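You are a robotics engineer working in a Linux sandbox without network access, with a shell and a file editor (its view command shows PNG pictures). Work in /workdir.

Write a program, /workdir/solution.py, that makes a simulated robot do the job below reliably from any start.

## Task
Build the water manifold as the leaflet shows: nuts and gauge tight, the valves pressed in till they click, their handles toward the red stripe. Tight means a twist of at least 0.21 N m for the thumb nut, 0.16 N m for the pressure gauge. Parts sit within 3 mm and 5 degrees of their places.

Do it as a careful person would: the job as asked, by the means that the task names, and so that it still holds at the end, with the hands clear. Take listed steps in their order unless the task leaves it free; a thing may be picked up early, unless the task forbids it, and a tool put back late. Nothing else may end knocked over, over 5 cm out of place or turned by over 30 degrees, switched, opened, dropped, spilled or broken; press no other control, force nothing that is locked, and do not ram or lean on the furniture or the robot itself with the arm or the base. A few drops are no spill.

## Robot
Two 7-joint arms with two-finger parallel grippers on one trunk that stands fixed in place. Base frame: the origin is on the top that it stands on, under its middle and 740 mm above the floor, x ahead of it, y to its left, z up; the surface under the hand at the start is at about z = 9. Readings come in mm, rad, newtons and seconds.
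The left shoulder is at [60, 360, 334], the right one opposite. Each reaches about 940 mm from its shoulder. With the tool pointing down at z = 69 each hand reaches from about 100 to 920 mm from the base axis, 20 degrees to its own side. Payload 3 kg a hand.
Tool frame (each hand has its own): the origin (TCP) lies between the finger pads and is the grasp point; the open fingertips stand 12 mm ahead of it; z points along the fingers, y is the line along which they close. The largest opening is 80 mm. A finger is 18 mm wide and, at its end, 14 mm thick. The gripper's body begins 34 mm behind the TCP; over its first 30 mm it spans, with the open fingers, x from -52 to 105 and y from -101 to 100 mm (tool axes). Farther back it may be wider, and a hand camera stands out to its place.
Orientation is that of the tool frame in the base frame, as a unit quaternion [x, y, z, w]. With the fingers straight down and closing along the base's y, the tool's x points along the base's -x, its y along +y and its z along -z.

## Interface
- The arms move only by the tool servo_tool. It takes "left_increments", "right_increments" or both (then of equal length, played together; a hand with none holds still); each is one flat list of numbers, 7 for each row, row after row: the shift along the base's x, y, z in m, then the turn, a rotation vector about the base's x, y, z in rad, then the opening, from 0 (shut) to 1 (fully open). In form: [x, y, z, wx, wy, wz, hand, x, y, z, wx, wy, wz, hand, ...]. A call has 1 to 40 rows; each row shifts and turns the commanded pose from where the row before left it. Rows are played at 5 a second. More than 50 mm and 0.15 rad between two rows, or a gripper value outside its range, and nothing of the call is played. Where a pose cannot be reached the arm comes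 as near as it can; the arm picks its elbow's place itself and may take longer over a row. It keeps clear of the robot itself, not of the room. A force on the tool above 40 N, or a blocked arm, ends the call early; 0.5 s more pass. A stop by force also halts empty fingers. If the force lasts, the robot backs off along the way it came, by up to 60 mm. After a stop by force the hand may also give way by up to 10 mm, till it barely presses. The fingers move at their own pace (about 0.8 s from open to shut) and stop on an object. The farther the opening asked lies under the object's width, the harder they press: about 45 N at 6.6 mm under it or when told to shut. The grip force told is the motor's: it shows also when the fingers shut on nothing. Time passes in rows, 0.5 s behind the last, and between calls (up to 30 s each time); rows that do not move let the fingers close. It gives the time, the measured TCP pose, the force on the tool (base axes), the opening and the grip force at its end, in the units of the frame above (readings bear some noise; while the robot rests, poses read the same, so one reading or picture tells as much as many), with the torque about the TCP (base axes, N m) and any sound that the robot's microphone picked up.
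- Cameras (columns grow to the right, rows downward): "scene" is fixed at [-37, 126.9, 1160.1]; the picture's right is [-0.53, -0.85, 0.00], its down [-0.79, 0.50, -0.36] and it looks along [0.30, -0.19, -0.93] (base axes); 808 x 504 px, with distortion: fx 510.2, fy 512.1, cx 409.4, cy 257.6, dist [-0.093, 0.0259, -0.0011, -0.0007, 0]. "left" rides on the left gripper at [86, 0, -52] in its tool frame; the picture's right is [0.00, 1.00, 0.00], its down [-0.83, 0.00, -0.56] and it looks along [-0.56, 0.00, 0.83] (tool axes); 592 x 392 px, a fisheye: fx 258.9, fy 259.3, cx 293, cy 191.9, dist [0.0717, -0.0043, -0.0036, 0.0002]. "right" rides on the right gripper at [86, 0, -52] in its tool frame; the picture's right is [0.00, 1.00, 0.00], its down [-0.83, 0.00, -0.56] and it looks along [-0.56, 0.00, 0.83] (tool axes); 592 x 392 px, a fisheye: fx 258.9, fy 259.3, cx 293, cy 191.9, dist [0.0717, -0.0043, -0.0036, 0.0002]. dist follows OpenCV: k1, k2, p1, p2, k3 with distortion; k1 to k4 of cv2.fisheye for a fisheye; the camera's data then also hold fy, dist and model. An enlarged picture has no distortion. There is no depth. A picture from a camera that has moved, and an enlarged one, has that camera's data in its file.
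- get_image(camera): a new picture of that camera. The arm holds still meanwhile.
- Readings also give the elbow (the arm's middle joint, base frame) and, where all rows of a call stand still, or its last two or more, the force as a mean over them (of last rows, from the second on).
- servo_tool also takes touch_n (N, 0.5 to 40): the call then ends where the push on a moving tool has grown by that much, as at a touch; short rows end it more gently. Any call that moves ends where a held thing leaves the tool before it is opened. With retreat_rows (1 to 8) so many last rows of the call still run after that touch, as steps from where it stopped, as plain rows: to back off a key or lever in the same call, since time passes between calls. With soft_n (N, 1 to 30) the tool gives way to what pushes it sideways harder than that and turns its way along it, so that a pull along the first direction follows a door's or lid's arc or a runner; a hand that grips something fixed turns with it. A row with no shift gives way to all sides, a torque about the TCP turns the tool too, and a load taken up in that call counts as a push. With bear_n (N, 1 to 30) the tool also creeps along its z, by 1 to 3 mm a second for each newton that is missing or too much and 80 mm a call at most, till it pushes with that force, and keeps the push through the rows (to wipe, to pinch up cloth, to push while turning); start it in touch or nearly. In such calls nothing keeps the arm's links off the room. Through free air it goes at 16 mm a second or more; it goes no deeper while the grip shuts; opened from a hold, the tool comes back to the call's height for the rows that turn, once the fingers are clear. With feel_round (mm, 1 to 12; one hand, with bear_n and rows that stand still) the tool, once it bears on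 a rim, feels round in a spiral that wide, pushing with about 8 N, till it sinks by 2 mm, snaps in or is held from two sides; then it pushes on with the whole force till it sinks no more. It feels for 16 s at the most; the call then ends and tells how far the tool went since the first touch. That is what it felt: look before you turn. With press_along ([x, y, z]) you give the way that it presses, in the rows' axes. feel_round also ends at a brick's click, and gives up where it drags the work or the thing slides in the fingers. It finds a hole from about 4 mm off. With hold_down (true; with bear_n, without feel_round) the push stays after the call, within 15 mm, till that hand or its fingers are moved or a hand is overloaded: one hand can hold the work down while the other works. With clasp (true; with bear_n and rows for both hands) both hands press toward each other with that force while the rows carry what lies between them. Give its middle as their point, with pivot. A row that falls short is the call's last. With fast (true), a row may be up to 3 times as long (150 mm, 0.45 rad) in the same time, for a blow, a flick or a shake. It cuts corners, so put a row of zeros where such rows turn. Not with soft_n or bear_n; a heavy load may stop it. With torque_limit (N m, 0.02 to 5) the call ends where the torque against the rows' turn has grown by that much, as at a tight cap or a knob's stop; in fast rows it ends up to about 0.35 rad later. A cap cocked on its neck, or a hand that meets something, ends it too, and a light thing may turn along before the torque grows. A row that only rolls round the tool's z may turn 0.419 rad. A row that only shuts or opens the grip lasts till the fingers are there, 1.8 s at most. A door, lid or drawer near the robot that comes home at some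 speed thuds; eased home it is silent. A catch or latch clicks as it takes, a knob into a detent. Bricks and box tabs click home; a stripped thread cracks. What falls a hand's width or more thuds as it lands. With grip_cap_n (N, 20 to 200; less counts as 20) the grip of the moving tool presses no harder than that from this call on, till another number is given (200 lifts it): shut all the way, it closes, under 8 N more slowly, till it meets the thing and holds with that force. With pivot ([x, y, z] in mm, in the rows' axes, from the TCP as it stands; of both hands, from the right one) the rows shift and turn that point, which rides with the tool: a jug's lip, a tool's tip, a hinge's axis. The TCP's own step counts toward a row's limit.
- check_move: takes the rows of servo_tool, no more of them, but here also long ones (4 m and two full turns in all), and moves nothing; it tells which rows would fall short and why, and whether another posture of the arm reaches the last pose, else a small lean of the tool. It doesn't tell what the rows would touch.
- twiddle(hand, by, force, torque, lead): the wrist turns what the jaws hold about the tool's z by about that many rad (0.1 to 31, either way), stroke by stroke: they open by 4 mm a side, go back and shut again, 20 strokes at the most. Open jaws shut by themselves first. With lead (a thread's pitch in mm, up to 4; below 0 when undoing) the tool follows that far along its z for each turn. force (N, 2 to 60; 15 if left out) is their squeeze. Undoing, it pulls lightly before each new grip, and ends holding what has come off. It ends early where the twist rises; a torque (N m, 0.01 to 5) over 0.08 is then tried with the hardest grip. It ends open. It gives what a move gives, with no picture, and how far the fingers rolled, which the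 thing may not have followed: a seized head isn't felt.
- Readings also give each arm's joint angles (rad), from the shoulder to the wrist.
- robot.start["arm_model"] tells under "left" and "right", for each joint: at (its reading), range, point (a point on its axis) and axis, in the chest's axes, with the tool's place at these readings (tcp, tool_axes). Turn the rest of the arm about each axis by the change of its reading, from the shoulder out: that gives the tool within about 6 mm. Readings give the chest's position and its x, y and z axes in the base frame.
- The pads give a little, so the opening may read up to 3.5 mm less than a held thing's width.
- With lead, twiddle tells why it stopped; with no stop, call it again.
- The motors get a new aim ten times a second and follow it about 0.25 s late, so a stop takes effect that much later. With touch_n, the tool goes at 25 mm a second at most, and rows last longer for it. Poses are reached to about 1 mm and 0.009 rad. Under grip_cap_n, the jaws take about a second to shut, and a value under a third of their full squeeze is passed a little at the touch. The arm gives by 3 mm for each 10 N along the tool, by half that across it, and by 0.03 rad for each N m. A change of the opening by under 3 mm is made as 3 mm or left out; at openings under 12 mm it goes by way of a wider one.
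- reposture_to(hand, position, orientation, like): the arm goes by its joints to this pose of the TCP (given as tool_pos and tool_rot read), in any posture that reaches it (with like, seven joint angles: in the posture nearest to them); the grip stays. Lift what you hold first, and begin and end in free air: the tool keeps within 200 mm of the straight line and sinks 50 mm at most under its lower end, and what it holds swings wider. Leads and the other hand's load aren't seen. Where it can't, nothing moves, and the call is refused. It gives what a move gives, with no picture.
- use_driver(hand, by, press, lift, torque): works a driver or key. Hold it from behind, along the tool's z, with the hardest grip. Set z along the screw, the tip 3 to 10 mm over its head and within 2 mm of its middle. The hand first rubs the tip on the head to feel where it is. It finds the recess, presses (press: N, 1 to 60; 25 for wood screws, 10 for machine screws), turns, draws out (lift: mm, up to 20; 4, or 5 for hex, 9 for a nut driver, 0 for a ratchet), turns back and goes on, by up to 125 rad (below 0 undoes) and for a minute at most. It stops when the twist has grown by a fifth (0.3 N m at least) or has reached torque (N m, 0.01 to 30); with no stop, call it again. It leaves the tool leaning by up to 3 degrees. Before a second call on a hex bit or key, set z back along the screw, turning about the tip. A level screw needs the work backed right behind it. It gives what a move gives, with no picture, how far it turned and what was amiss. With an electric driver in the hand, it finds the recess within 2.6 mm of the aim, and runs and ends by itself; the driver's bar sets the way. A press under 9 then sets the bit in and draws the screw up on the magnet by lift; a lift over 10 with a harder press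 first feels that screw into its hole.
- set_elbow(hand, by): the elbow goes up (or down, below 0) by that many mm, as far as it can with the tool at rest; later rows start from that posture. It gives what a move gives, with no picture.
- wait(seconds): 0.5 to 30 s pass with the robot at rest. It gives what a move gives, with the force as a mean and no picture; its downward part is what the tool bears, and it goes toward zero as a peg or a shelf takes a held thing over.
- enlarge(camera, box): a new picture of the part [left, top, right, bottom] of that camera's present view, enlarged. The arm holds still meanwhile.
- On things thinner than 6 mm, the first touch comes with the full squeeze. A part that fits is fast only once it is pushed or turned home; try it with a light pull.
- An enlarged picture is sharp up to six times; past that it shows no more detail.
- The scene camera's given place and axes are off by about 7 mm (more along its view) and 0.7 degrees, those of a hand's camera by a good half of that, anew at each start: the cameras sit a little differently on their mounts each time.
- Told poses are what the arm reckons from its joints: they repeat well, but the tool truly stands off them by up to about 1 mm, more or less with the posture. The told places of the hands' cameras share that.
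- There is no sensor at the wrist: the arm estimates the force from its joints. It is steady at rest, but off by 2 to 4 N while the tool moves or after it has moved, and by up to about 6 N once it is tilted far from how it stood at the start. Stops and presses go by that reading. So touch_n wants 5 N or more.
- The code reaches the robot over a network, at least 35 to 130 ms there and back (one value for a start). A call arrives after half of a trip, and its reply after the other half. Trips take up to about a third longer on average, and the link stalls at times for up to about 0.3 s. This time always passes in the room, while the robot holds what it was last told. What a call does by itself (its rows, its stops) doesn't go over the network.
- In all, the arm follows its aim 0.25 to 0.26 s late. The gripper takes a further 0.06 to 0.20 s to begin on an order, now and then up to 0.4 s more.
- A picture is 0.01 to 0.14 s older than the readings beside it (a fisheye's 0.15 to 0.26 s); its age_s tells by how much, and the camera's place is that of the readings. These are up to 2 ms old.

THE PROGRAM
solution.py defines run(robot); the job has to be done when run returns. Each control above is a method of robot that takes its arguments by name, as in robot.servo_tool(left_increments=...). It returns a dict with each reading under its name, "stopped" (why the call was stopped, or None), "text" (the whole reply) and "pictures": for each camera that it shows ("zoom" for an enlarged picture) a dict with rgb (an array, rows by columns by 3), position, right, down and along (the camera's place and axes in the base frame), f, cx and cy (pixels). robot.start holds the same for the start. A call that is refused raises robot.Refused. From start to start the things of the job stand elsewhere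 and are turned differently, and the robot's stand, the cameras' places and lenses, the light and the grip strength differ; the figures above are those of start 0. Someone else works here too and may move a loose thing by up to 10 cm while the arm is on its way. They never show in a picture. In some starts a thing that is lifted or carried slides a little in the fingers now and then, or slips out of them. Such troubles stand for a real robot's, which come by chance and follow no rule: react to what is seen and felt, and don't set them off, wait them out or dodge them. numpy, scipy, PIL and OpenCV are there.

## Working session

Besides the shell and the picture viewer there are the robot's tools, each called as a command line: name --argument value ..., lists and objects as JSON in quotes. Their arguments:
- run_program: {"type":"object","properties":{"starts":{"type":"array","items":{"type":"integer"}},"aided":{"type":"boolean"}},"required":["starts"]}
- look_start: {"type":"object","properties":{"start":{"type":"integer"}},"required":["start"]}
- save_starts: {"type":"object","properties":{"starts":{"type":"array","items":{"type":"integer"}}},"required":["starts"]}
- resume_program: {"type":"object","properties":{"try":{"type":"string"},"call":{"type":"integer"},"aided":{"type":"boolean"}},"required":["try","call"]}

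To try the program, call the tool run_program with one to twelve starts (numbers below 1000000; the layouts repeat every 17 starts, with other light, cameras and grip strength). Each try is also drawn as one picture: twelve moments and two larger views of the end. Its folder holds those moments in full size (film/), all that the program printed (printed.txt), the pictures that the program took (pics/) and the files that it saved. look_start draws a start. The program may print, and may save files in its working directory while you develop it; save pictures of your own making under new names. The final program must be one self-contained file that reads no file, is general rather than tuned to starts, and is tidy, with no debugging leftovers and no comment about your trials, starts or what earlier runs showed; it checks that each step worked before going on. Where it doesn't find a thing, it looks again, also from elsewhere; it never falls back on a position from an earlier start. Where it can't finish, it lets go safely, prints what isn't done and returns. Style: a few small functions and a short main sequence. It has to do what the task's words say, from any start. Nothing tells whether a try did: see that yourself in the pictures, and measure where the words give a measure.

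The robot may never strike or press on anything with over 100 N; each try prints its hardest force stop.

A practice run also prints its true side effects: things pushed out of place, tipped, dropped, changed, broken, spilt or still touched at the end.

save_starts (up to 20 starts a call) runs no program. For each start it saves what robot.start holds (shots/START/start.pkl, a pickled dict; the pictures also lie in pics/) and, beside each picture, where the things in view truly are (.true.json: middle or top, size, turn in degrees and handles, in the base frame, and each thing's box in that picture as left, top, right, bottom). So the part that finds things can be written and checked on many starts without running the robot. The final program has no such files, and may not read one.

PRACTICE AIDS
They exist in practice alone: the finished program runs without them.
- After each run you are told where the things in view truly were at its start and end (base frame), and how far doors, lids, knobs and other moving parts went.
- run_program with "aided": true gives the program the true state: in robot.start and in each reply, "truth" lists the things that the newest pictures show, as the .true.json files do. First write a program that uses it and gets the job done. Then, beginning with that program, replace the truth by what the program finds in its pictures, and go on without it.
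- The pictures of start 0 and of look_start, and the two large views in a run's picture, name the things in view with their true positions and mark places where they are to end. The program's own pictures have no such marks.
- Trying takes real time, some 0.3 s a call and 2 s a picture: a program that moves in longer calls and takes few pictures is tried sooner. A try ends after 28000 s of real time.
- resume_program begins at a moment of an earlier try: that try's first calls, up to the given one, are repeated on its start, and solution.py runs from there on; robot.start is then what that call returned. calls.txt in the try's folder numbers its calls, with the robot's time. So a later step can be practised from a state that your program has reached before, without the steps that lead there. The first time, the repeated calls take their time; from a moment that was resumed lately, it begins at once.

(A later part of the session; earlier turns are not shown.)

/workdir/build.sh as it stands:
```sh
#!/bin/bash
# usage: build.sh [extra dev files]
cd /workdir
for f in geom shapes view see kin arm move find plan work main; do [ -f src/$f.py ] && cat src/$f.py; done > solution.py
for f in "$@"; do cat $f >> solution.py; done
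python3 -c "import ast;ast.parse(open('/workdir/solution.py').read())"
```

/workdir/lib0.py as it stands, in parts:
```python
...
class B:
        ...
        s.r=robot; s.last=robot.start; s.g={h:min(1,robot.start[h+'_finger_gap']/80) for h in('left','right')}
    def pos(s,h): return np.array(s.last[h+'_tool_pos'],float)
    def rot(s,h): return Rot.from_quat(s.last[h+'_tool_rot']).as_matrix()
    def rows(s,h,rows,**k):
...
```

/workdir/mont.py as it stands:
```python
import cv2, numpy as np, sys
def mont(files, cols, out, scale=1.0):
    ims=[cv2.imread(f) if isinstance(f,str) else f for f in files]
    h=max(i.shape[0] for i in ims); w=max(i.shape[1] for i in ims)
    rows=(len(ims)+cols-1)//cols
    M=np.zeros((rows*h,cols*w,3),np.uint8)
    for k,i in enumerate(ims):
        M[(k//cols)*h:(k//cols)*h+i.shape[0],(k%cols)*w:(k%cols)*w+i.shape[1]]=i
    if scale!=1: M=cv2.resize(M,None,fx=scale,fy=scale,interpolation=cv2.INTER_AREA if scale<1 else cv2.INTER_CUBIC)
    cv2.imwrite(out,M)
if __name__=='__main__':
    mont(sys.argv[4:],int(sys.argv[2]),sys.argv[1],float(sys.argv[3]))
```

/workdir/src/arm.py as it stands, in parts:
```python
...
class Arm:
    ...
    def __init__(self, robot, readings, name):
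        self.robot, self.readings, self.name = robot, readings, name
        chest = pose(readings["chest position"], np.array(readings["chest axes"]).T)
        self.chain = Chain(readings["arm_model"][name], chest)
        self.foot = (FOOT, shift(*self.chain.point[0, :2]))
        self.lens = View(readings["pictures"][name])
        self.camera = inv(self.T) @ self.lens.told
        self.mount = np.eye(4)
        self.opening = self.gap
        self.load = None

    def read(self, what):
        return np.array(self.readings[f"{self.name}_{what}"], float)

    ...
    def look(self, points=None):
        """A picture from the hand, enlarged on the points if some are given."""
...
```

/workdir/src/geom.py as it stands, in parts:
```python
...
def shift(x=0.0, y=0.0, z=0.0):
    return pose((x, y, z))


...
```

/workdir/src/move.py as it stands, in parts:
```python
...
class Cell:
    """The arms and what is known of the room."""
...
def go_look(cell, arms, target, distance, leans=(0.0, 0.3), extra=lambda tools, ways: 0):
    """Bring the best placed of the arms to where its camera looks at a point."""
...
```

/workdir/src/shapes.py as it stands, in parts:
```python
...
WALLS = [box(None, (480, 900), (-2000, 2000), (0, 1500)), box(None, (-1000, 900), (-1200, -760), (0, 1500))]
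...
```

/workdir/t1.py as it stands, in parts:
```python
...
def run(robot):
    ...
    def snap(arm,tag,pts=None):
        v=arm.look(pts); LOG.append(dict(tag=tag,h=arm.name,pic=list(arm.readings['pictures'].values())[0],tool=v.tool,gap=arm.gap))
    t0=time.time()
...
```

View /workdir/runs/008_start12/film.png

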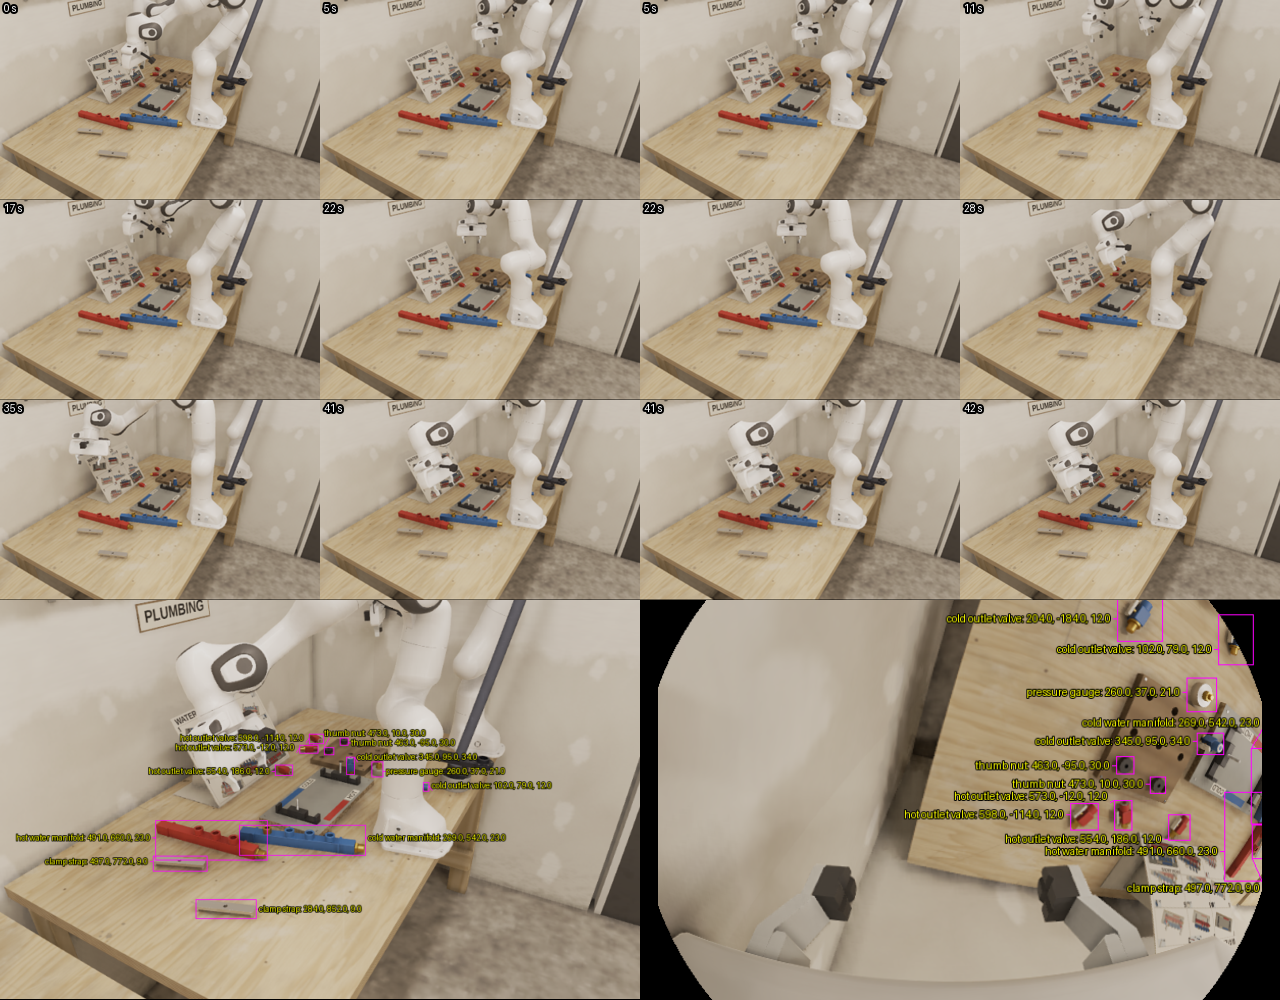

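```bash
cd /workdir && cat > /tmp/a.py <<'E'
exec(open('/workdir/dev.py').read())
st=pickle.load(open('shots/12/start.pkl','rb'))
print({k:v for k,v in st.items() if k not in('pictures','arm_model','text','truth')})
print(st['arm_model']['left'])
class R:
    start=st
    class Refused(Exception):pass
    def reposture_to(s,hand,position,like,orientation):
        print(hand,np.array(position),np.array(like))
        return {'stopped':None,hand+'_tool_pos':position,hand+'_tool_rot':orientation,hand+'_joint angles':like}
cell=Cell(R())
for arm,y in zip(cell.arms,(170,-170)):
    go_look(cell,[arm],(340,y,0),400,(0.1,))
LOG,truth=pickle.load(open('runs/008_start12/log.pkl','rb'))
for l in LOG: print(l['tag'],l['h'],l['tool'][:3,3])
for t in truth: print(t)
E
python3 /tmp/a.py; ls runs/008_start12 runs/008_start12/film
```

```text
{'stopped': None, 'time_s': 0.0, 'left_tool_pos': [374.5, 491.6, 271.9], 'left_tool_rot': [0.0, 1.0, -0.001, -0.001], 'left_contact_force': [0.0, 0.0, 0.0], 'left_torque': [0.0, 0.0, 0.0], 'left_finger_gap': 80.1, 'left_gripper_force': 0.1, 'left_joint angles': [-0.469, -0.578, 0.075, 2.793, 0.052, 0.929, -0.436], 'left_elbow': [-30.1, 307.9, 643.9], 'right_tool_pos': [626.9, 79.5, 287.0], 'right_tool_rot': [0.0, 1.0, 0.0, 0.0], 'right_contact_force': [0.0, 0.0, 0.0], 'right_torque': [0.0, 0.0, 0.0], 'right_finger_gap': 80.1, 'right_gripper_force': 0.0, 'right_joint angles': [0.609, 0.576, 0.068, 1.361, -0.04, 1.204, 0.681], 'right_elbow': [255.0, -216.9, 553.9], 'chest position': [-0.1, 0.1, 334.0], 'chest axes': [[1.0, -0.0002, 0.0], [0.0002, 1.0, 0.0], [0.0, 0.0, 1.0]]}
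{'at': [-0.4688, -0.57805, 0.0754, 2.792, 0.05201, 0.92886, -0.43616], 'range': [[-2.86234, 2.86234], [-1.72788, 1.72788], [-2.86234, 2.86234], [0.10472, 3.03687], [-2.86234, 2.86234], [-0.57596, 3.12414], [-3.64774, 2.07694]], 'point': [[60.0, 360.0, 0.0], [60.0, 360.0, 0.0], [-94.0, 282.0, 264.7], [-29.8, 307.6, 309.6], [295.2, 454.5, 145.1], [295.2, 454.5, 145.1], [374.8, 491.6, 37.9]], 'axis': [[0.0, 0.0, -1.0], [-0.4518, 0.8921, 0.0], [0.4874, 0.2468, -0.8375], [-0.3942, 0.9181, 0.0412], [-0.7249, -0.3381, 0.6002], [-0.423, 0.9061, -0.0004], [0.0015, 0.0012, 1.0]], 'slides': [False, False, False, False, False, False, False], 'tcp': [374.6, 491.5, -62.1], 'tool_axes': [[-1.0, -0.0006, 0.0015], [-0.0006, 1.0, -0.0012], [-0.0015, -0.0012, -1.0]]}
right [ 456.97 -359.99  397.06] [ 0.   -0.5   0.    2.4   0.    1.25  0.68]
left [357.65 158.47 320.27] [ 0.48 -0.32  0.1   2.4   0.05  1.44  0.03]
right [ 361.24 -170.85  320.76] [ 0.39 -0.36  0.08  2.44  0.19  1.41  0.39]
first left [358.56 158.82 320.62]
first right [ 361.31 -170.82  320.53]
survey right [ 266.93 -136.8   296.39]
survey right [ 527.48 -116.85  296.88]
survey left [525.73  90.75 296.57]
survey left [245.81  90.93 296.53]
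survey left [272.76 435.98 296.71]
survey left [526.05 390.79 296.32]
survey left [525.52 689.57 297.29]
survey left [273.24 736.62 296.78]
{'name': 'hot water manifold', 'centre': [491.0, 660.0, 23.0], 'size': [346.0, 38.0, 46.0], 'yaw': 6.0, 'tilt': 0, 'foot_top_z': [0.0, 46.0]}
{'name': 'cold water manifold', 'centre': [269.0, 542.0, 23.0], 'size': [346.0, 38.0, 46.0], 'yaw': 16.0, 'tilt': 0, 'foot_top_z': [0.0, 46.0]}
{'name': 'clamp strap', 'centre': [284.0, 852.0, 9.0], 'size': [24.0, 136.0, 17.0], 'yaw': 111.0, 'tilt': 0, 'foot_top_z': [0.0, 17.0]}
{'name': 'clamp strap', 'centre': [497.0, 772.0, 9.0], 'size': [24.0, 136.0, 17.0], 'yaw': -68.0, 'tilt': 0, 'foot_top_z': [0.0, 17.0]}
{'name': 'hot outlet valve', 'centre': [554.0, 186.0, 12.0], 'size': [25.0, 37.0, 67.0], 'yaw': 171.0, 'tilt': 91, 'foot_top_z': [-1.0, 25.0]}
{'name': 'hot outlet valve', 'centre': [598.0, -114.0, 12.0], 'size': [25.0, 37.0, 67.0], 'yaw': 156.0, 'tilt': 91, 'foot_top_z': [-1.0, 25.0]}
{'name': 'hot outlet valve', 'centre': [573.0, -12.0, 12.0], 'size': [25.0, 37.0, 67.0], 'yaw': -143.0, 'tilt': 91, 'foot_top_z': [-1.0, 25.0]}
{'name': 'cold outlet valve', 'centre': [102.0, 79.0, 12.0], 'size': [25.0, 37.0, 67.0], 'yaw': -168.0, 'tilt': 91, 'foot_top_z': [-1.0, 25.0]}
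{'name': 'cold outlet valve', 'centre': [345.0, 95.0, 34.0], 'size': [25.0, 37.0, 67.0], 'yaw': 43.0, 'tilt': 0, 'foot_top_z': [0.0, 67.0]}
{'name': 'cold outlet valve', 'centre': [204.0, -184.0, 12.0], 'size': [25.0, 37.0, 67.0], 'yaw': 165.0, 'tilt': 91, 'foot_top_z': [-1.0, 25.0]}
{'name': 'thumb nut', 'centre': [473.0, 10.0, 30.0], 'size': [32.0, 32.0, 19.0], 'yaw': -56.0, 'tilt': 0, 'foot_top_z': [20.0, 39.0]}
{'name': 'thumb nut', 'centre': [463.0, -95.0, 30.0], 'size': [32.0, 32.0, 19.0], 'yaw': -99.0, 'tilt': 0, 'foot_top_z': [20.0, 39.0]}
{'name': 'pressure gauge', 'centre': [260.0, 37.0, 21.0], 'size': [50.0, 50.0, 42.0], 'yaw': 57.0, 'tilt': 180, 'foot_top_z': [0.0, 42.0]}
runs/008_start12:
calls.txt
film
film.png
log.pkl
pics
printed.txt
solution.py

runs/008_start12/film:
00_0s.png
01_5s.png
02_5s.png
03_11s.png
04_17s.png
05_22s.png
06_22s.png
07_28s.png
08_35s.png
09_41s.png
10_41s.png
11_42s.png
```

```bash
cd /workdir && cat > solution.py <<'E'
def run(robot):
    print(robot.start.get('stopped')); print(robot.start['text'][:900])
E
```

```text
(no output)
```

resume_program --try "008_start12" --call 1

```text
start 12: the program ran to its end; ended at 3 s after 0 calls; force stops 0; side effects: none; picture: runs/009_start12/film.png
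truly, at the start (base frame, mm): hot water manifold middle [491.0, 660.0, 23.0], turned 6.0 degrees; cold water manifold middle [269.0, 542.0, 23.0], turned 16.0 degrees; clamp strap middle [284.0, 852.0, 9.0], turned 111.0 degrees; clamp strap middle [497.0, 772.0, 9.0], turned -68.0 degrees; hot outlet valve middle [554.0, 186.0, 12.0], turned 171.0 degrees; hot outlet valve middle [598.0, -114.0, 12.0], turned 156.0 degrees; hot outlet valve middle [573.0, -12.0, 12.0], turned -143.0 degrees; cold outlet valve middle [102.0, 79.0, 12.0], turned -168.0 degrees; cold outlet valve middle [345.0, 95.0, 34.0], turned 43.0 degrees; thumb nut middle [473.0, 10.0, 30.0], turned -56.0 degrees; thumb nut middle [463.0, -95.0, 30.0], turned -99.0 degrees; pressure gauge middle [260.0, 37.0, 21.0], turned 57.0 degrees; manifold leaflet middle [694.0, 287.0, 133.0], turned -89.0 degrees
truly, at the end (base frame, mm): hot water manifold middle [491.0, 660.0, 23.0], turned 6.0 degrees; cold water manifold middle [269.0, 542.0, 23.0], turned 16.0 degrees; clamp strap middle [284.0, 852.0, 9.0], turned 111.0 degrees; clamp strap middle [497.0, 772.0, 9.0], turned -68.0 degrees; hot outlet valve middle [554.0, 186.0, 12.0], turned 171.0 degrees; hot outlet valve middle [598.0, -114.0, 12.0], turned 156.0 degrees; hot outlet valve middle [573.0, -12.0, 12.0], turned -143.0 degrees; cold outlet valve middle [102.0, 79.0, 12.0], turned -168.0 degrees; cold outlet valve middle [345.0, 95.0, 34.0], turned 43.0 degrees; cold outlet valve middle [204.0, -184.0, 12.0], turned 165.0 degrees; thumb nut middle [473.0, 10.0, 30.0], turned -56.0 degrees; thumb nut middle [463.0, -95.0, 30.0], turned -99.0 degrees; pressure gauge middle [260.0, 37.0, 21.0], turned 57.0 degrees; manifold leaflet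 middle [694.0, 287.0, 133.0], turned -89.0 degrees
None
time_s: 2.8
left_tool_pos: [374.6, 491.4, 271.8]
left_tool_rot: [0.0, 1.0, -0.001, -0.001]
left_contact_force: [-0.5, -0.1, -0.1]
left_torque: [0.01, -0.05, -0.03]
left_finger_gap: 80.1
left_gripper_force: 0.2
left_joint angles: [-0.468, -0.578, 0.075, 2.793, 0.052, 0.929, -0.436]
left_elbow: [-30.1, 307.9, 643.9]
right_tool_pos: [456.7, -360.1, 396.7]
right_tool_rot: [0.333, 0.943, 0.0, -0.004]
right_contact_force: [1.4, 0.6, -1.9]
right_torque: [0.08, 0.21, -0.06]
right_finger_gap: 80.1
right_gripper_force: 0.0
right_joint angles: [-0.005, -0.503, 0.003, 2.403, 0.005, 1.246, 0.675]
right_elbow: [-20.0, -359.2, 651.0]
chest position: [-0.1, 0.1, 334.0]
chest axes: [[1.0, -0.0001, 0.0], [0.0001, 1.0, 0.0], [0.0, 0.0, 1.0]]
```

resume_program --try "008_start12" --call 15

```text
start 12: the program ran to its end; ended at 19 s after 0 calls; force stops 1, the hardest at 137 N; side effects: none; picture: runs/010_start12/film.png
truly, at the start (base frame, mm): hot water manifold middle [491.0, 660.0, 23.0], turned 6.0 degrees; cold water manifold middle [269.0, 542.0, 23.0], turned 16.0 degrees; clamp strap middle [284.0, 852.0, 9.0], turned 111.0 degrees; clamp strap middle [497.0, 772.0, 9.0], turned -68.0 degrees; hot outlet valve middle [554.0, 186.0, 12.0], turned 171.0 degrees; hot outlet valve middle [598.0, -114.0, 12.0], turned 156.0 degrees; hot outlet valve middle [573.0, -12.0, 12.0], turned -143.0 degrees; cold outlet valve middle [102.0, 79.0, 12.0], turned -168.0 degrees; cold outlet valve middle [345.0, 95.0, 34.0], turned 43.0 degrees; thumb nut middle [473.0, 10.0, 30.0], turned -56.0 degrees; thumb nut middle [463.0, -95.0, 30.0], turned -99.0 degrees; pressure gauge middle [260.0,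 37.0, 21.0], turned 57.0 degrees; manifold leaflet middle [694.0, 287.0, 133.0], turned -89.0 degrees
truly, at the end (base frame, mm): hot water manifold middle [491.0, 660.0, 23.0], turned 6.0 degrees; cold water manifold middle [269.0, 542.0, 23.0], turned 16.0 degrees; clamp strap middle [284.0, 852.0, 9.0], turned 111.0 degrees; clamp strap middle [497.0, 772.0, 9.0], turned -68.0 degrees; hot outlet valve middle [554.0, 186.0, 12.0], turned 171.0 degrees; hot outlet valve middle [598.0, -114.0, 12.0], turned 156.0 degrees; hot outlet valve middle [573.0, -12.0, 12.0], turned -143.0 degrees; cold outlet valve middle [102.0, 79.0, 12.0], turned -168.0 degrees; cold outlet valve middle [345.0, 95.0, 34.0], turned 43.0 degrees; cold outlet valve middle [204.0, -184.0, 12.0], turned 165.0 degrees; thumb nut middle [473.0, 10.0, 30.0], turned -56.0 degrees; thumb nut middle [463.0, -95.0, 30.0], turned -99.0 degrees; pressure gauge middle [260.0, 37.0, 21.0], turned 57.0 degrees; manifold leaflet middle [694.0, 287.0, 133.0], turned -89.0 degrees
stopped (right hand): the force on the tool passed its limit at 137 N (the readings are from after the stop); the commanded pose is now the measured one
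time_s: 19.0
left_tool_pos: [457.1, 359.9, 396.2]
left_tool_rot: [-0.01, 1.0, 0.002, -0.004]
left_contact_force: [0.5, 0.3, -0.8]
left_torque: [-0.1, 0.17, -0.01]
left_finger_gap: 80.1
left_gripper_force: 0.2
left_joint angles: [0.002, -0.499, 0.0, 2.402, -0.003, 1.25, 0.023]
left_elbow: [-19.1, 359.8, 651.2]
right_tool_pos: [481.0, -431.2, 385.3]
right_tool_rot: [-0.146, 0.988, -0.006, -0.055]
right_contact_force: [2.4, 8.7, -2.9]
right_torque: [-0.31, 0.07, 0.66]
right_finger_gap: 80.1
right_gripper_force: 0.1
right_joint angles: [-0.138, -0.34, -0.009, 2.276, -0.049, 1.307, -0.426]
right_elbow: [31.9, -356.9, 659.0]
chest position: [-0.2, 0.1, 334.0]
chest axes: [[1.0, -0.0004, 0.0], [0.0004, 1.0, -0.0001], [0.0, 0.0001, 1.0]]
stops so far: 1, the hardest at 137 N
stopped (right hand): the force on the tool passed its limit at 137 N (the readings are from after the stop); the commande
```

```bash
cd /workdir
cat mont.py; cat > /tmp/a.py <<'E'
exec(open('/workdir/dev.py').read())
ims=[]
for s in (7,12):
    LOG,truth=pickle.load(open(f'runs/008_start{s}/log.pkl','rb'))
    for l in LOG[:4]+LOG[8:]: ims.append(l['pic']['rgb'][...,::-1])
cv2.imwrite('/tmp/m.png',np.vstack([np.hstack(ims[i:i+3]) for i in range(0,12,3)]))
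E
python3 /tmp/a.py
```

```text
import cv2, numpy as np, sys
def mont(files, cols, out, scale=1.0):
    ims=[cv2.imread(f) if isinstance(f,str) else f for f in files]
    h=max(i.shape[0] for i in ims); w=max(i.shape[1] for i in ims)
    rows=(len(ims)+cols-1)//cols
    M=np.zeros((rows*h,cols*w,3),np.uint8)
    for k,i in enumerate(ims):
        M[(k//cols)*h:(k//cols)*h+i.shape[0],(k%cols)*w:(k%cols)*w+i.shape[1]]=i
    if scale!=1: M=cv2.resize(M,None,fx=scale,fy=scale,interpolation=cv2.INTER_AREA if scale<1 else cv2.INTER_CUBIC)
    cv2.imwrite(out,M)
if __name__=='__main__':
    mont(sys.argv[4:],int(sys.argv[2]),sys.argv[1],float(sys.argv[3]))
```

View /tmp/m.png

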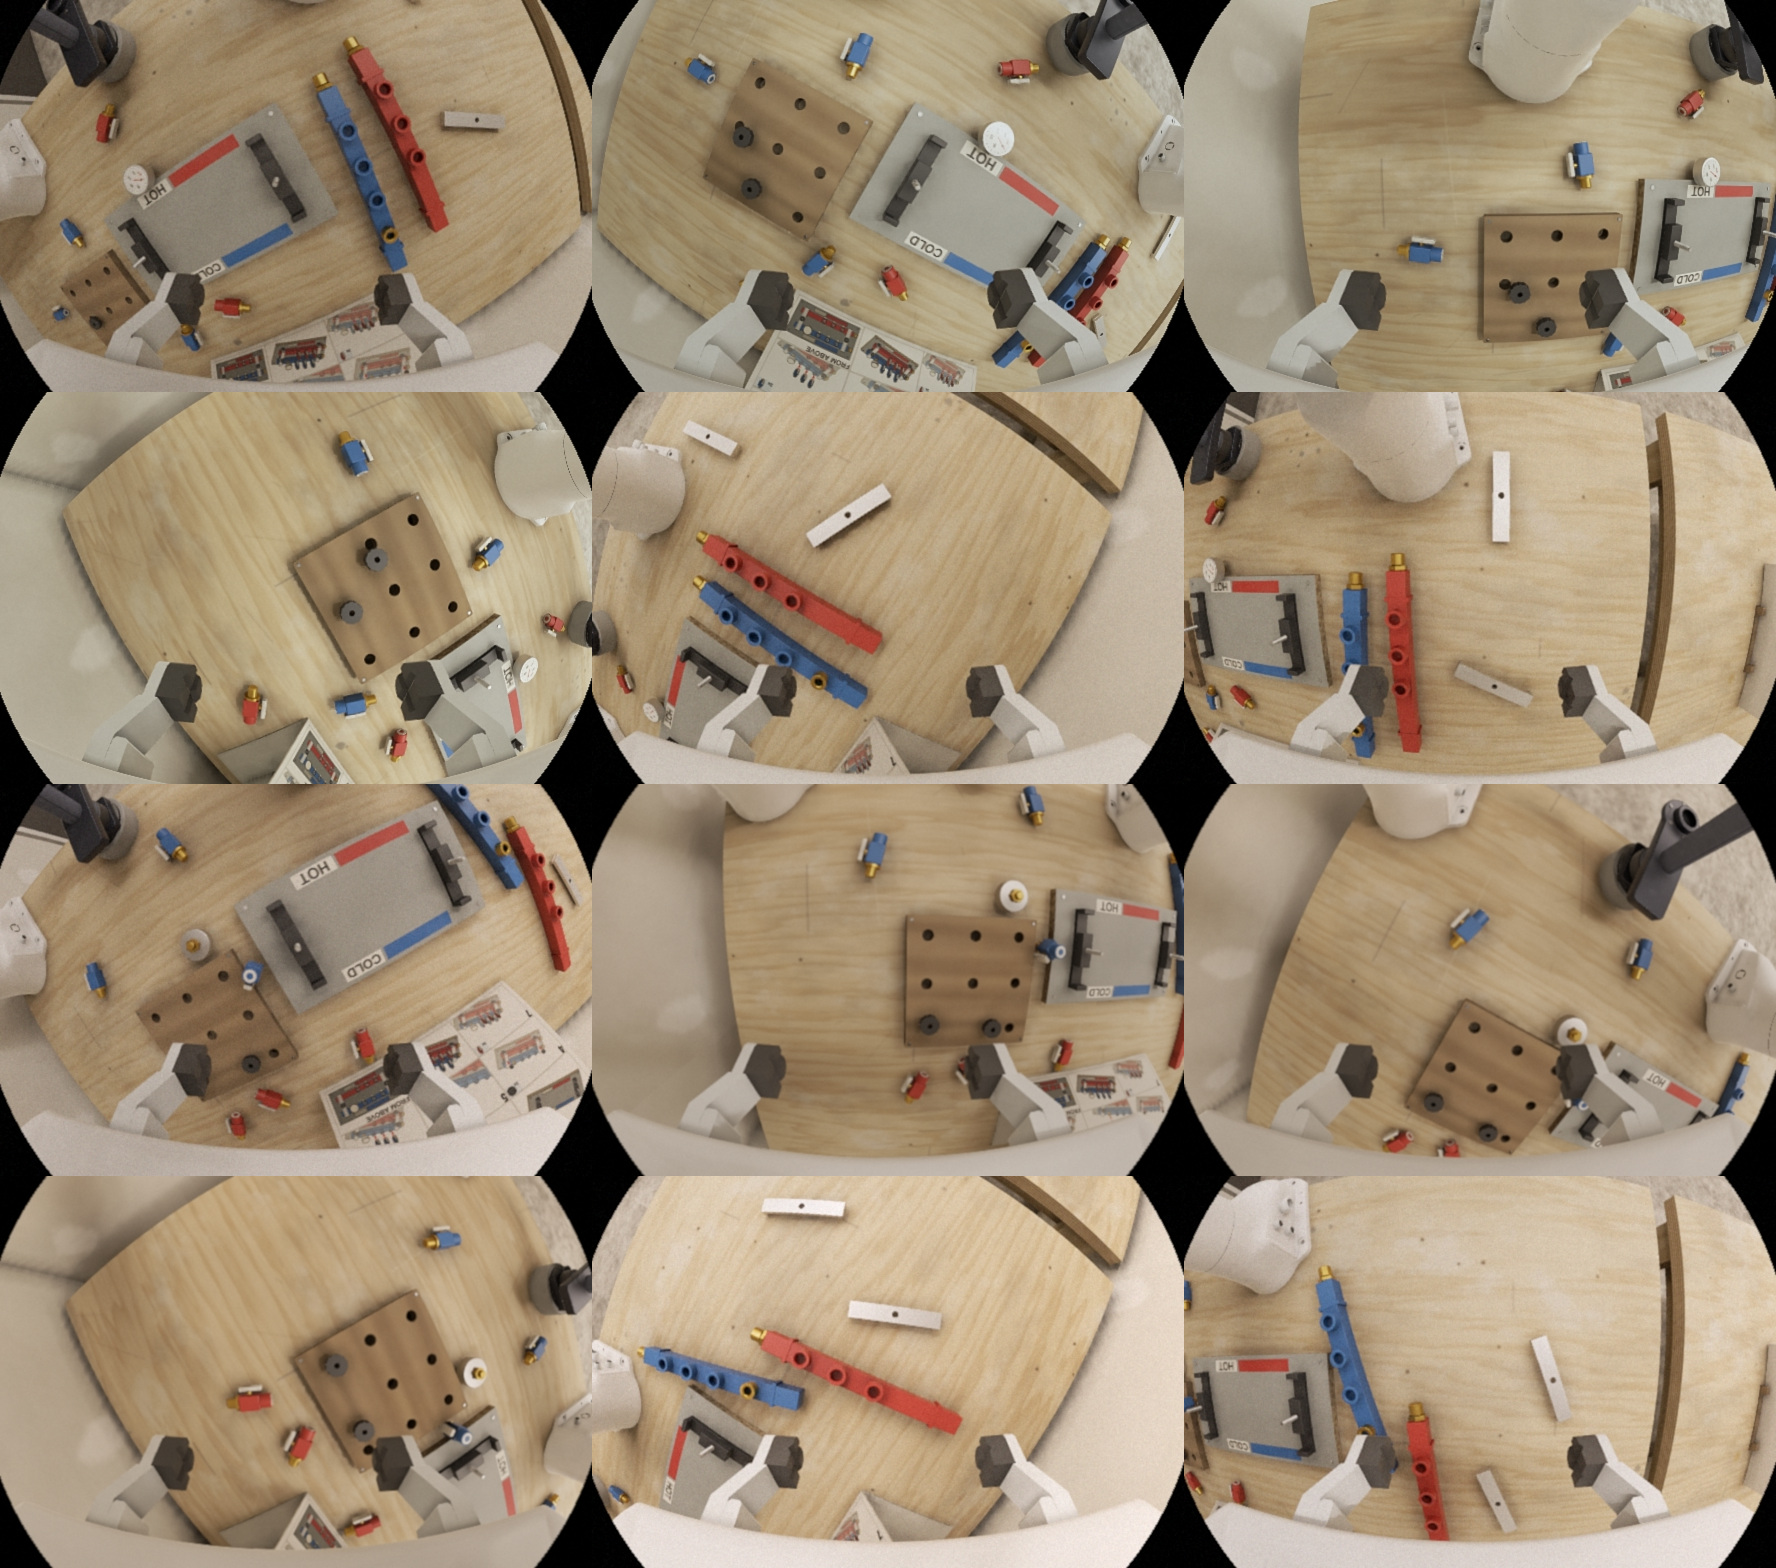

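```bash
cd /workdir && cat > t1.py <<'E'
import pickle,time
def run(robot):
    cell=Cell(robot); LOG=[]; truth={}
    def snap(arm,tag,pts=None):
        v=arm.look(pts); LOG.append(dict(tag=tag,h=arm.name,pic=list(arm.readings['pictures'].values())[0],tool=v.tool,gap=arm.gap,q=[a.q for a in cell.arms]))
    t0=time.time()
    cell.fixtures.append((WALLS,shift(300,min(320,cell.arms[1].T[1,3]+630))))
    go_look(cell,cell.arms[:1],(340,40,0),430,(0.1,)); snap(cell.arms[0],'first')
    T=robot.start['truth']+cell.arms[0].readings['truth']; ly=[t for t in T if 'leaflet' in t['name']][0]['centre'][1]
    cell.fixtures[-1]=(WALLS,shift(300,min(320,ly+30)))
    for dx,dy in ((-110,-450),(170,-450),(170,-150),(-110,-150),(-110,150),(170,150),(170,450),(-110,450)):
        try:
            arm=go_look(cell,cell.arms,(330+dx,ly+dy,0),380,(0.0,0.3,0.55),lambda t,w:6*(1-w[:,2])*3); snap(arm,'survey')
            T=T+arm.readings['truth']
        except Trouble as e: print(dx,dy,e)
    pickle.dump((LOG,list({str(t):t for t in T}.values())),open('log.pkl','wb'))
E
./build.sh t1.py
```

```text
(no output)
```

run_program --starts '[18,19,20,22,25,28,30,32]' --aided true

```text
start 18: the program ran to its end; ended at 50 s after 37 calls; force stops 3, the hardest at 124 N; side effects: none; picture: runs/011_start18/film.png
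truly, at the start (base frame, mm): hot water manifold middle [360.0, 647.0, 23.0], turned 0.0 degrees; cold water manifold middle [318.0, 548.0, 23.0], turned 14.0 degrees; clamp strap middle [190.0, 751.0, 9.0], turned 112.0 degrees; clamp strap middle [545.0, 765.0, 9.0], turned 158.0 degrees; hot outlet valve middle [516.0, 363.0, 12.0], turned 178.0 degrees; hot outlet valve middle [621.0, -57.0, 12.0], turned 73.0 degrees; hot outlet valve middle [426.0, -238.0, 12.0], turned 82.0 degrees; cold outlet valve middle [103.0, -45.0, 12.0], turned -164.0 degrees; cold outlet valve middle [354.0, 100.0, 34.0], turned -97.0 degrees; cold outlet valve middle [501.0, 198.0, 12.0], turned 133.0 degrees; thumb nut middle [374.0, 2.0, 30.0], turned -113.0 degrees; thumb nut middle [421.0, -68.0, 30.0], turned -121.0 degrees; pressure gauge middle [555.0, -107.0, 21.0], turned 1.0 degrees; manifold leaflet middle [703.0, 399.0, 133.0], turned -90.0 degrees
truly, at the end (base frame, mm): hot water manifold middle [360.0, 647.0, 23.0], turned 0.0 degrees; cold water manifold middle [318.0, 548.0, 23.0], turned 14.0 degrees; clamp strap middle [190.0, 751.0, 9.0], turned 112.0 degrees; clamp strap middle [545.0, 765.0, 9.0], turned 158.0 degrees; hot outlet valve middle [516.0, 363.0, 12.0], turned 178.0 degrees; hot outlet valve middle [621.0, -57.0, 12.0], turned 73.0 degrees; hot outlet valve middle [426.0, -238.0, 12.0], turned 82.0 degrees; cold outlet valve middle [103.0, -45.0, 12.0], turned -164.0 degrees; cold outlet valve middle [354.0, 100.0, 34.0], turned -97.0 degrees; cold outlet valve middle [501.0, 198.0, 12.0], turned 133.0 degrees; thumb nut middle [374.0, 2.0, 30.0], turned -113.0 degrees; thumb nut middle [421.0, -68.0, 30.0], turned -121.0 degrees; pressure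 gauge middle [555.0, -107.0, 21.0], turned 1.0 degrees

start 19: the program ran to its end; ended at 37 s after 31 calls; force stops 0; side effects: none; picture: runs/011_start19/film.png
truly, at the start (base frame, mm): hot water manifold middle [295.0, 292.0, 23.0], turned -179.0 degrees; cold water manifold middle [308.0, 216.0, 23.0], turned -1.0 degrees; clamp strap middle [332.0, 498.0, 9.0], turned 84.0 degrees; clamp strap middle [585.0, 356.0, 9.0], turned -110.0 degrees; hot outlet valve middle [501.0, -257.0, 12.0], turned -30.0 degrees; hot outlet valve middle [459.0, -166.0, 18.0], turned -101.0 degrees; hot outlet valve middle [506.0, -401.0, 12.0], turned -104.0 degrees; cold outlet valve middle [518.0, -563.0, 12.0], turned -132.0 degrees; cold outlet valve middle [405.0, -543.0, 12.0], turned -57.0 degrees; cold outlet valve middle [521.0, -328.0, 12.0], turned -26.0 degrees; thumb nut middle [397.0, -331.0, 30.0], turned -98.0 degrees; thumb nut middle [403.0, -397.0, 30.0], turned -78.0 degrees; pressure gauge middle [224.0, -322.0, 21.0], turned -35.0 degrees; manifold leaflet middle [658.0, -52.0, 133.0], turned -88.0 degrees
truly, at the end (base frame, mm): hot water manifold middle [295.0, 292.0, 23.0], turned -179.0 degrees; cold water manifold middle [308.0, 216.0, 23.0], turned -1.0 degrees; clamp strap middle [332.0, 498.0, 9.0], turned 84.0 degrees; clamp strap middle [585.0, 356.0, 9.0], turned -110.0 degrees; hot outlet valve middle [501.0, -257.0, 12.0], turned -30.0 degrees; hot outlet valve middle [459.0, -166.0, 18.0], turned -101.0 degrees; hot outlet valve middle [506.0, -401.0, 12.0], turned -104.0 degrees; cold outlet valve middle [518.0, -563.0, 12.0], turned -132.0 degrees; cold outlet valve middle [405.0, -543.0, 12.0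], turned -57.0 degrees; cold outlet valve middle [521.0, -328.0, 12.0], turned -26.0 degrees; thumb nut middle [397.0, -331.0, 30.0], turned -98.0 degrees; thumb nut middle [403.0, -397.0, 30.0], turned -78.0 degrees; pressure gauge middle [224.0, -322.0, 21.0], turned -35.0 degrees

start 20: the program ran to its end; ended at 37 s after 33 calls; force stops 0; side effects: none; picture: runs/011_start20/film.png
truly, at the start (base frame, mm): hot water manifold middle [417.0, 398.0, 23.0], turned -165.0 degrees; cold water manifold middle [323.0, 279.0, 23.0], turned 177.0 degrees; clamp strap middle [255.0, 550.0, 9.0], turned 170.0 degrees; clamp strap middle [477.0, 553.0, 9.0], turned 118.0 degrees; hot outlet valve middle [491.0, -141.0, 12.0], turned 100.0 degrees; hot outlet valve middle [505.0, -382.0, 12.0], turned -90.0 degrees; hot outlet valve middle [578.0, -222.0, 12.0], turned 135.0 degrees; cold outlet valve middle [219.0, -421.0, 12.0], turned 30.0 degrees; cold outlet valve middle [133.0, -140.0, 12.0], turned -13.0 degrees; cold outlet valve middle [357.0, -145.0, 34.0], turned -127.0 degrees; thumb nut middle [412.0, -245.0, 30.0], turned -91.0 degrees; thumb nut middle [425.0, -297.0, 30.0], turned -80.0 degrees; pressure gauge middle [474.0, 3.0, 21.0], turned -158.0 degrees; manifold leaflet middle [656.0, 58.0, 133.0], turned -90.0 degrees
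truly, at the end (base frame, mm): hot water manifold middle [417.0, 398.0, 23.0], turned -165.0 degrees; cold water manifold middle [323.0, 279.0, 23.0], turned 177.0 degrees; clamp strap middle [255.0, 550.0, 9.0], turned 170.0 degrees; clamp strap middle [477.0, 553.0, 9.0], turned 118.0 degrees; hot outlet valve middle [491.0, -141.0, 12.0], turned 100.0 degrees; hot outlet valve middle [505.0, -382.0, 12.0], turned -90.0 degrees; hot outlet valve middle [578.0, -222.0, 12.0], turned 135.0 degrees; cold outlet valve middle [219.0, -421.0, 12.0], turned 30.0 degrees; cold outlet valve middle [133.0, -140.0, 12.0], turned -13.0 degrees; cold outlet valve middle [357.0, -145.0, 34.0], turned -127.0 degrees; thumb nut middle [412.0, -245.0, 30.0], turned -91.0 degrees; thumb nut middle [425.0, -297.0, 30.0], turned -80.0 degrees; pressure gauge middle [474.0, 3.0, 21.0], turned -158.0 degrees

start 22: the program ran to its end; ended at 35 s after 32 calls; force stops 0; side effects: none; picture: runs/011_start22/film.png
truly, at the start (base frame, mm): hot water manifold middle [539.0, 334.0, 23.0], turned -13.0 degrees; cold water manifold middle [287.0, 56.0, 23.0], turned 0.0 degrees; clamp strap middle [300.0, 197.0, 9.0], turned -50.0 degrees; clamp strap middle [518.0, -35.0, 9.0], turned -128.0 degrees; hot outlet valve middle [519.0, -680.0, 12.0], turned -9.0 degrees; hot outlet valve middle [487.0, -312.0, 12.0], turned 41.0 degrees; hot outlet valve middle [551.0, -393.0, 12.0], turned -105.0 degrees; cold outlet valve middle [305.0, -717.0, 12.0], turned 156.0 degrees; cold outlet valve middle [202.0, -428.0, 12.0], turned 42.0 degrees; cold outlet valve middle [208.0, -247.0, 12.0], turned -107.0 degrees; thumb nut middle [462.0, -456.0, 30.0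], turned -74.0 degrees; thumb nut middle [468.0, -550.0, 30.0], turned -63.0 degrees; pressure gauge middle [521.0, -166.0, 21.0], turned 131.0 degrees; manifold leaflet middle [698.0, -263.0, 133.0], turned -92.0 degrees
truly, at the end (base frame, mm): hot water manifold middle [539.0, 334.0, 23.0], turned -13.0 degrees; cold water manifold middle [287.0, 56.0, 23.0], turned 0.0 degrees; clamp strap middle [300.0, 197.0, 9.0], turned -50.0 degrees; clamp strap middle [518.0, -35.0, 9.0], turned -128.0 degrees; hot outlet valve middle [519.0, -680.0, 12.0], turned -9.0 degrees; hot outlet valve middle [487.0, -312.0, 12.0], turned 41.0 degrees; hot outlet valve middle [551.0, -393.0, 12.0], turned -105.0 degrees; cold outlet valve middle [305.0, -717.0, 12.0], turned 156.0 degrees; cold outlet valve middle [202.0, -428.0, 12.0], turned 42.0 degrees; cold outlet valve middle [208.0, -247.0, 12.0], turned -107.0 degrees; thumb nut middle [462.0, -456.0, 30.0], turned -74.0 degrees; thumb nut middle [468.0, -550.0, 30.0], turned -63.0 degrees; pressure gauge middle [521.0, -166.0, 21.0], turned 131.0 degrees

start 25: the program ran to its end; ended at 37 s after 32 calls; force stops 0; side effects: none; picture: runs/011_start25/film.png
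truly, at the start (base frame, mm): hot water manifold middle [553.0, 268.0, 23.0], turned -8.0 degrees; cold water manifold middle [383.0, 165.0, 23.0], turned 3.0 degrees; clamp strap middle [211.0, 329.0, 9.0], turned -56.0 degrees; clamp strap middle [466.0, 397.0, 9.0], turned 100.0 degrees; hot outlet valve middle [503.0, -253.0, 12.0], turned -13.0 degrees; hot outlet valve middle [162.0, -431.0, 12.0], turned -96.0 degrees; hot outlet valve middle [234.0, -316.0, 12.0], turned 52.0 degrees; cold outlet valve middle [235.0, -608.0, 12.0], turned 156.0 degrees; cold outlet valve middle [619.0, -502.0, 12.0], turned 67.0 degrees; cold outlet valve middle [119.0, -174.0, 12.0], turned -87.0 degrees; thumb nut middle [404.0, -422.0, 30.0], turned -100.0 degrees; thumb nut middle [469.0, -403.0, 30.0], turned -109.0 degrees; pressure gauge middle [157.0, -132.0, 21.0], turned -34.0 degrees; manifold leaflet middle [661.0, -108.0, 133.0], turned -79.0 degrees
truly, at the end (base frame, mm): hot water manifold middle [553.0, 268.0, 23.0], turned -8.0 degrees; cold water manifold middle [383.0, 165.0, 23.0], turned 3.0 degrees; clamp strap middle [211.0, 329.0, 9.0], turned -56.0 degrees; clamp strap middle [466.0, 397.0, 9.0], turned 100.0 degrees; hot outlet valve middle [503.0, -253.0, 12.0], turned -13.0 degrees; hot outlet valve middle [162.0, -431.0, 12.0], turned -96.0 degrees; hot outlet valve middle [234.0, -316.0, 12.0], turned 52.0 degrees; cold outlet valve middle [235.0, -608.0, 12.0], turned 156.0 degrees; cold outlet valve middle [619.0, -502.0, 12.0], turned 67.0 degrees; cold outlet valve middle [119.0, -174.0, 12.0], turned -87.0 degrees; thumb nut middle [404.0, -422.0, 30.0], turned -100.0 degrees; thumb nut middle [469.0, -403.0, 30.0], turned -109.0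 degrees; pressure gauge middle [157.0, -132.0, 21.0], turned -34.0 degrees

start 28: the program ran to its end; ended at 44 s after 35 calls; force stops 4, the hardest at 86 N; side effects: none; picture: runs/011_start28/film.png
truly, at the start (base frame, mm): hot water manifold middle [203.0, 579.0, 23.0], turned 12.0 degrees; cold water manifold middle [530.0, 563.0, 23.0], turned -90.0 degrees; clamp strap middle [175.0, 693.0, 9.0], turned -100.0 degrees; clamp strap middle [388.0, 867.0, 9.0], turned 2.0 degrees; hot outlet valve middle [286.0, -196.0, 12.0], turned 13.0 degrees; hot outlet valve middle [413.0, 91.0, 28.0], turned -90.0 degrees; hot outlet valve middle [169.0, 70.0, 12.0], turned 73.0 degrees; cold outlet valve middle [402.0, -210.0, 12.0], turned -24.0 degrees; cold outlet valve middle [489.0, -165.0, 12.0], turned 155.0 degrees; cold outlet valve middle [277.0, 97.0, 12.0], turned 7.0 degrees; thumb nut middle [466.0, 11.0, 30.0], turned -72.0 degrees; thumb nut middle [486.0, -64.0, 30.0], turned -72.0 degrees; pressure gauge middle [572.0, -105.0, 21.0], turned -157.0 degrees; manifold leaflet middle [672.0, 323.0, 133.0], turned -91.0 degrees
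truly, at the end (base frame, mm): hot water manifold middle [203.0, 579.0, 23.0], turned 12.0 degrees; cold water manifold middle [530.0, 563.0, 23.0], turned -90.0 degrees; clamp strap middle [175.0, 693.0, 9.0], turned -100.0 degrees; clamp strap middle [388.0, 867.0, 9.0], turned 2.0 degrees; hot outlet valve middle [286.0, -196.0, 12.0], turned 13.0 degrees; hot outlet valve middle [413.0, 91.0, 28.0], turned -90.0 degrees; hot outlet valve middle [169.0, 70.0, 12.0], turned 73.0 degrees; cold outlet valve middle [402.0, -210.0, 12.0], turned -24.0 degrees; cold outlet valve middle [489.0, -165.0, 12.0], turned 155.0 degrees; cold outlet valve middle [277.0, 97.0, 12.0], turned 7.0 degrees; thumb nut middle [466.0, 11.0, 30.0], turned -72.0 degrees; thumb nut middle [486.0, -64.0, 30.0], turned -72.0 degrees; pressure gauge middle [572.0, -105.0, 21.0], turned -157.0 degrees

start 30: the program ran to its end; ended at 42 s after 32 calls; force stops 0; side effects: none; picture: runs/011_start30/film.png
truly, at the start (base frame, mm): hot water manifold middle [312.0, 451.0, 23.0], turned 2.0 degrees; cold water manifold middle [423.0, 373.0, 23.0], turned -3.0 degrees; clamp strap middle [309.0, 565.0, 9.0], turned 175.0 degrees; clamp strap middle [555.0, 570.0, 9.0], turned 159.0 degrees; hot outlet valve middle [486.0, -16.0, 12.0], turned -90.0 degrees; hot outlet valve middle [153.0, 176.0, 12.0], turned -128.0 degrees; hot outlet valve middle [122.0, -14.0, 12.0], turned -11.0 degrees; cold outlet valve middle [103.0, -136.0, 12.0], turned -48.0 degrees; cold outlet valve middle [174.0, -241.0, 12.0], turned -95.0 degrees; cold outlet valve middle [251.0, -102.0, 32.0], turned -5.0 degrees; thumb nut middle [424.0, -244.0, 30.0], turned -100.0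 degrees; thumb nut middle [328.0, -243.0, 30.0], turned -70.0 degrees; pressure gauge middle [416.0, 104.0, 21.0], turned -152.0 degrees; manifold leaflet middle [635.0, 57.0, 133.0], turned -90.0 degrees
truly, at the end (base frame, mm): hot water manifold middle [312.0, 451.0, 23.0], turned 2.0 degrees; cold water manifold middle [423.0, 373.0, 23.0], turned -3.0 degrees; clamp strap middle [309.0, 565.0, 9.0], turned 175.0 degrees; clamp strap middle [555.0, 570.0, 9.0], turned 159.0 degrees; hot outlet valve middle [486.0, -16.0, 12.0], turned -90.0 degrees; hot outlet valve middle [153.0, 176.0, 12.0], turned -128.0 degrees; hot outlet valve middle [122.0, -14.0, 12.0], turned -11.0 degrees; cold outlet valve middle [103.0, -136.0, 12.0], turned -48.0 degrees; cold outlet valve middle [174.0, -241.0, 12.0], turned -95.0 degrees; cold outlet valve middle [251.0, -102.0, 32.0], turned -5.0 degrees; thumb nut middle [424.0, -244.0, 30.0], turned -100.0 degrees; thumb nut middle [328.0, -243.0, 30.0], turned -70.0 degrees; pressure gauge middle [416.0, 104.0, 21.0], turned -152.0 degrees

start 32: the program ran to its end; ended at 37 s after 31 calls; force stops 0; side effects: none; picture: runs/011_start32/film.png
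truly, at the start (base frame, mm): hot water manifold middle [307.0, 276.0, 23.0], turned 9.0 degrees; cold water manifold middle [341.0, 161.0, 23.0], turned -1.0 degrees; clamp strap middle [390.0, 413.0, 9.0], turned -134.0 degrees; clamp strap middle [633.0, 314.0, 9.0], turned 15.0 degrees; hot outlet valve middle [508.0, -149.0, 12.0], turned -63.0 degrees; hot outlet valve middle [442.0, -291.0, 34.0], turned 111.0 degrees; hot outlet valve middle [472.0, -635.0, 12.0], turned 50.0 degrees; cold outlet valve middle [583.0, -383.0, 12.0], turned 40.0 degrees; cold outlet valve middle [351.0, -595.0, 12.0], turned -30.0 degrees; thumb nut middle [455.0, -437.0, 30.0], turned -100.0 degrees; thumb nut middle [373.0, -491.0, 30.0], turned -82.0 degrees; pressure gauge middle [340.0, -296.0, 21.0], turned -54.0 degrees; manifold leaflet middle [687.0, -71.0, 133.0], turned -94.0 degrees
truly, at the end (base frame, mm): hot water manifold middle [307.0, 276.0, 23.0], turned 9.0 degrees; cold water manifold middle [341.0, 161.0, 23.0], turned -1.0 degrees; clamp strap middle [390.0, 413.0, 9.0], turned -134.0 degrees; clamp strap middle [633.0, 314.0, 9.0], turned 15.0 degrees; hot outlet valve middle [508.0, -149.0, 12.0], turned -63.0 degrees; hot outlet valve middle [442.0, -291.0, 34.0], turned 111.0 degrees; hot outlet valve middle [472.0, -635.0, 12.0], turned 50.0 degrees; cold outlet valve middle [583.0, -383.0, 12.0], turned 40.0 degrees; cold outlet valve middle [167.0, -574.0, 12.0], turned 147.0 degrees; cold outlet valve middle [351.0, -595.0, 12.0], turned -30.0 degrees; thumb nut middle [455.0, -437.0, 30.0], turned -100.0 degrees; thumb nut middle [373.0, -491.0, 30.0], turned -82.0 degrees; pressure gauge middle [340.0, -296.0, 21.0], turned -54.0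 degrees
```

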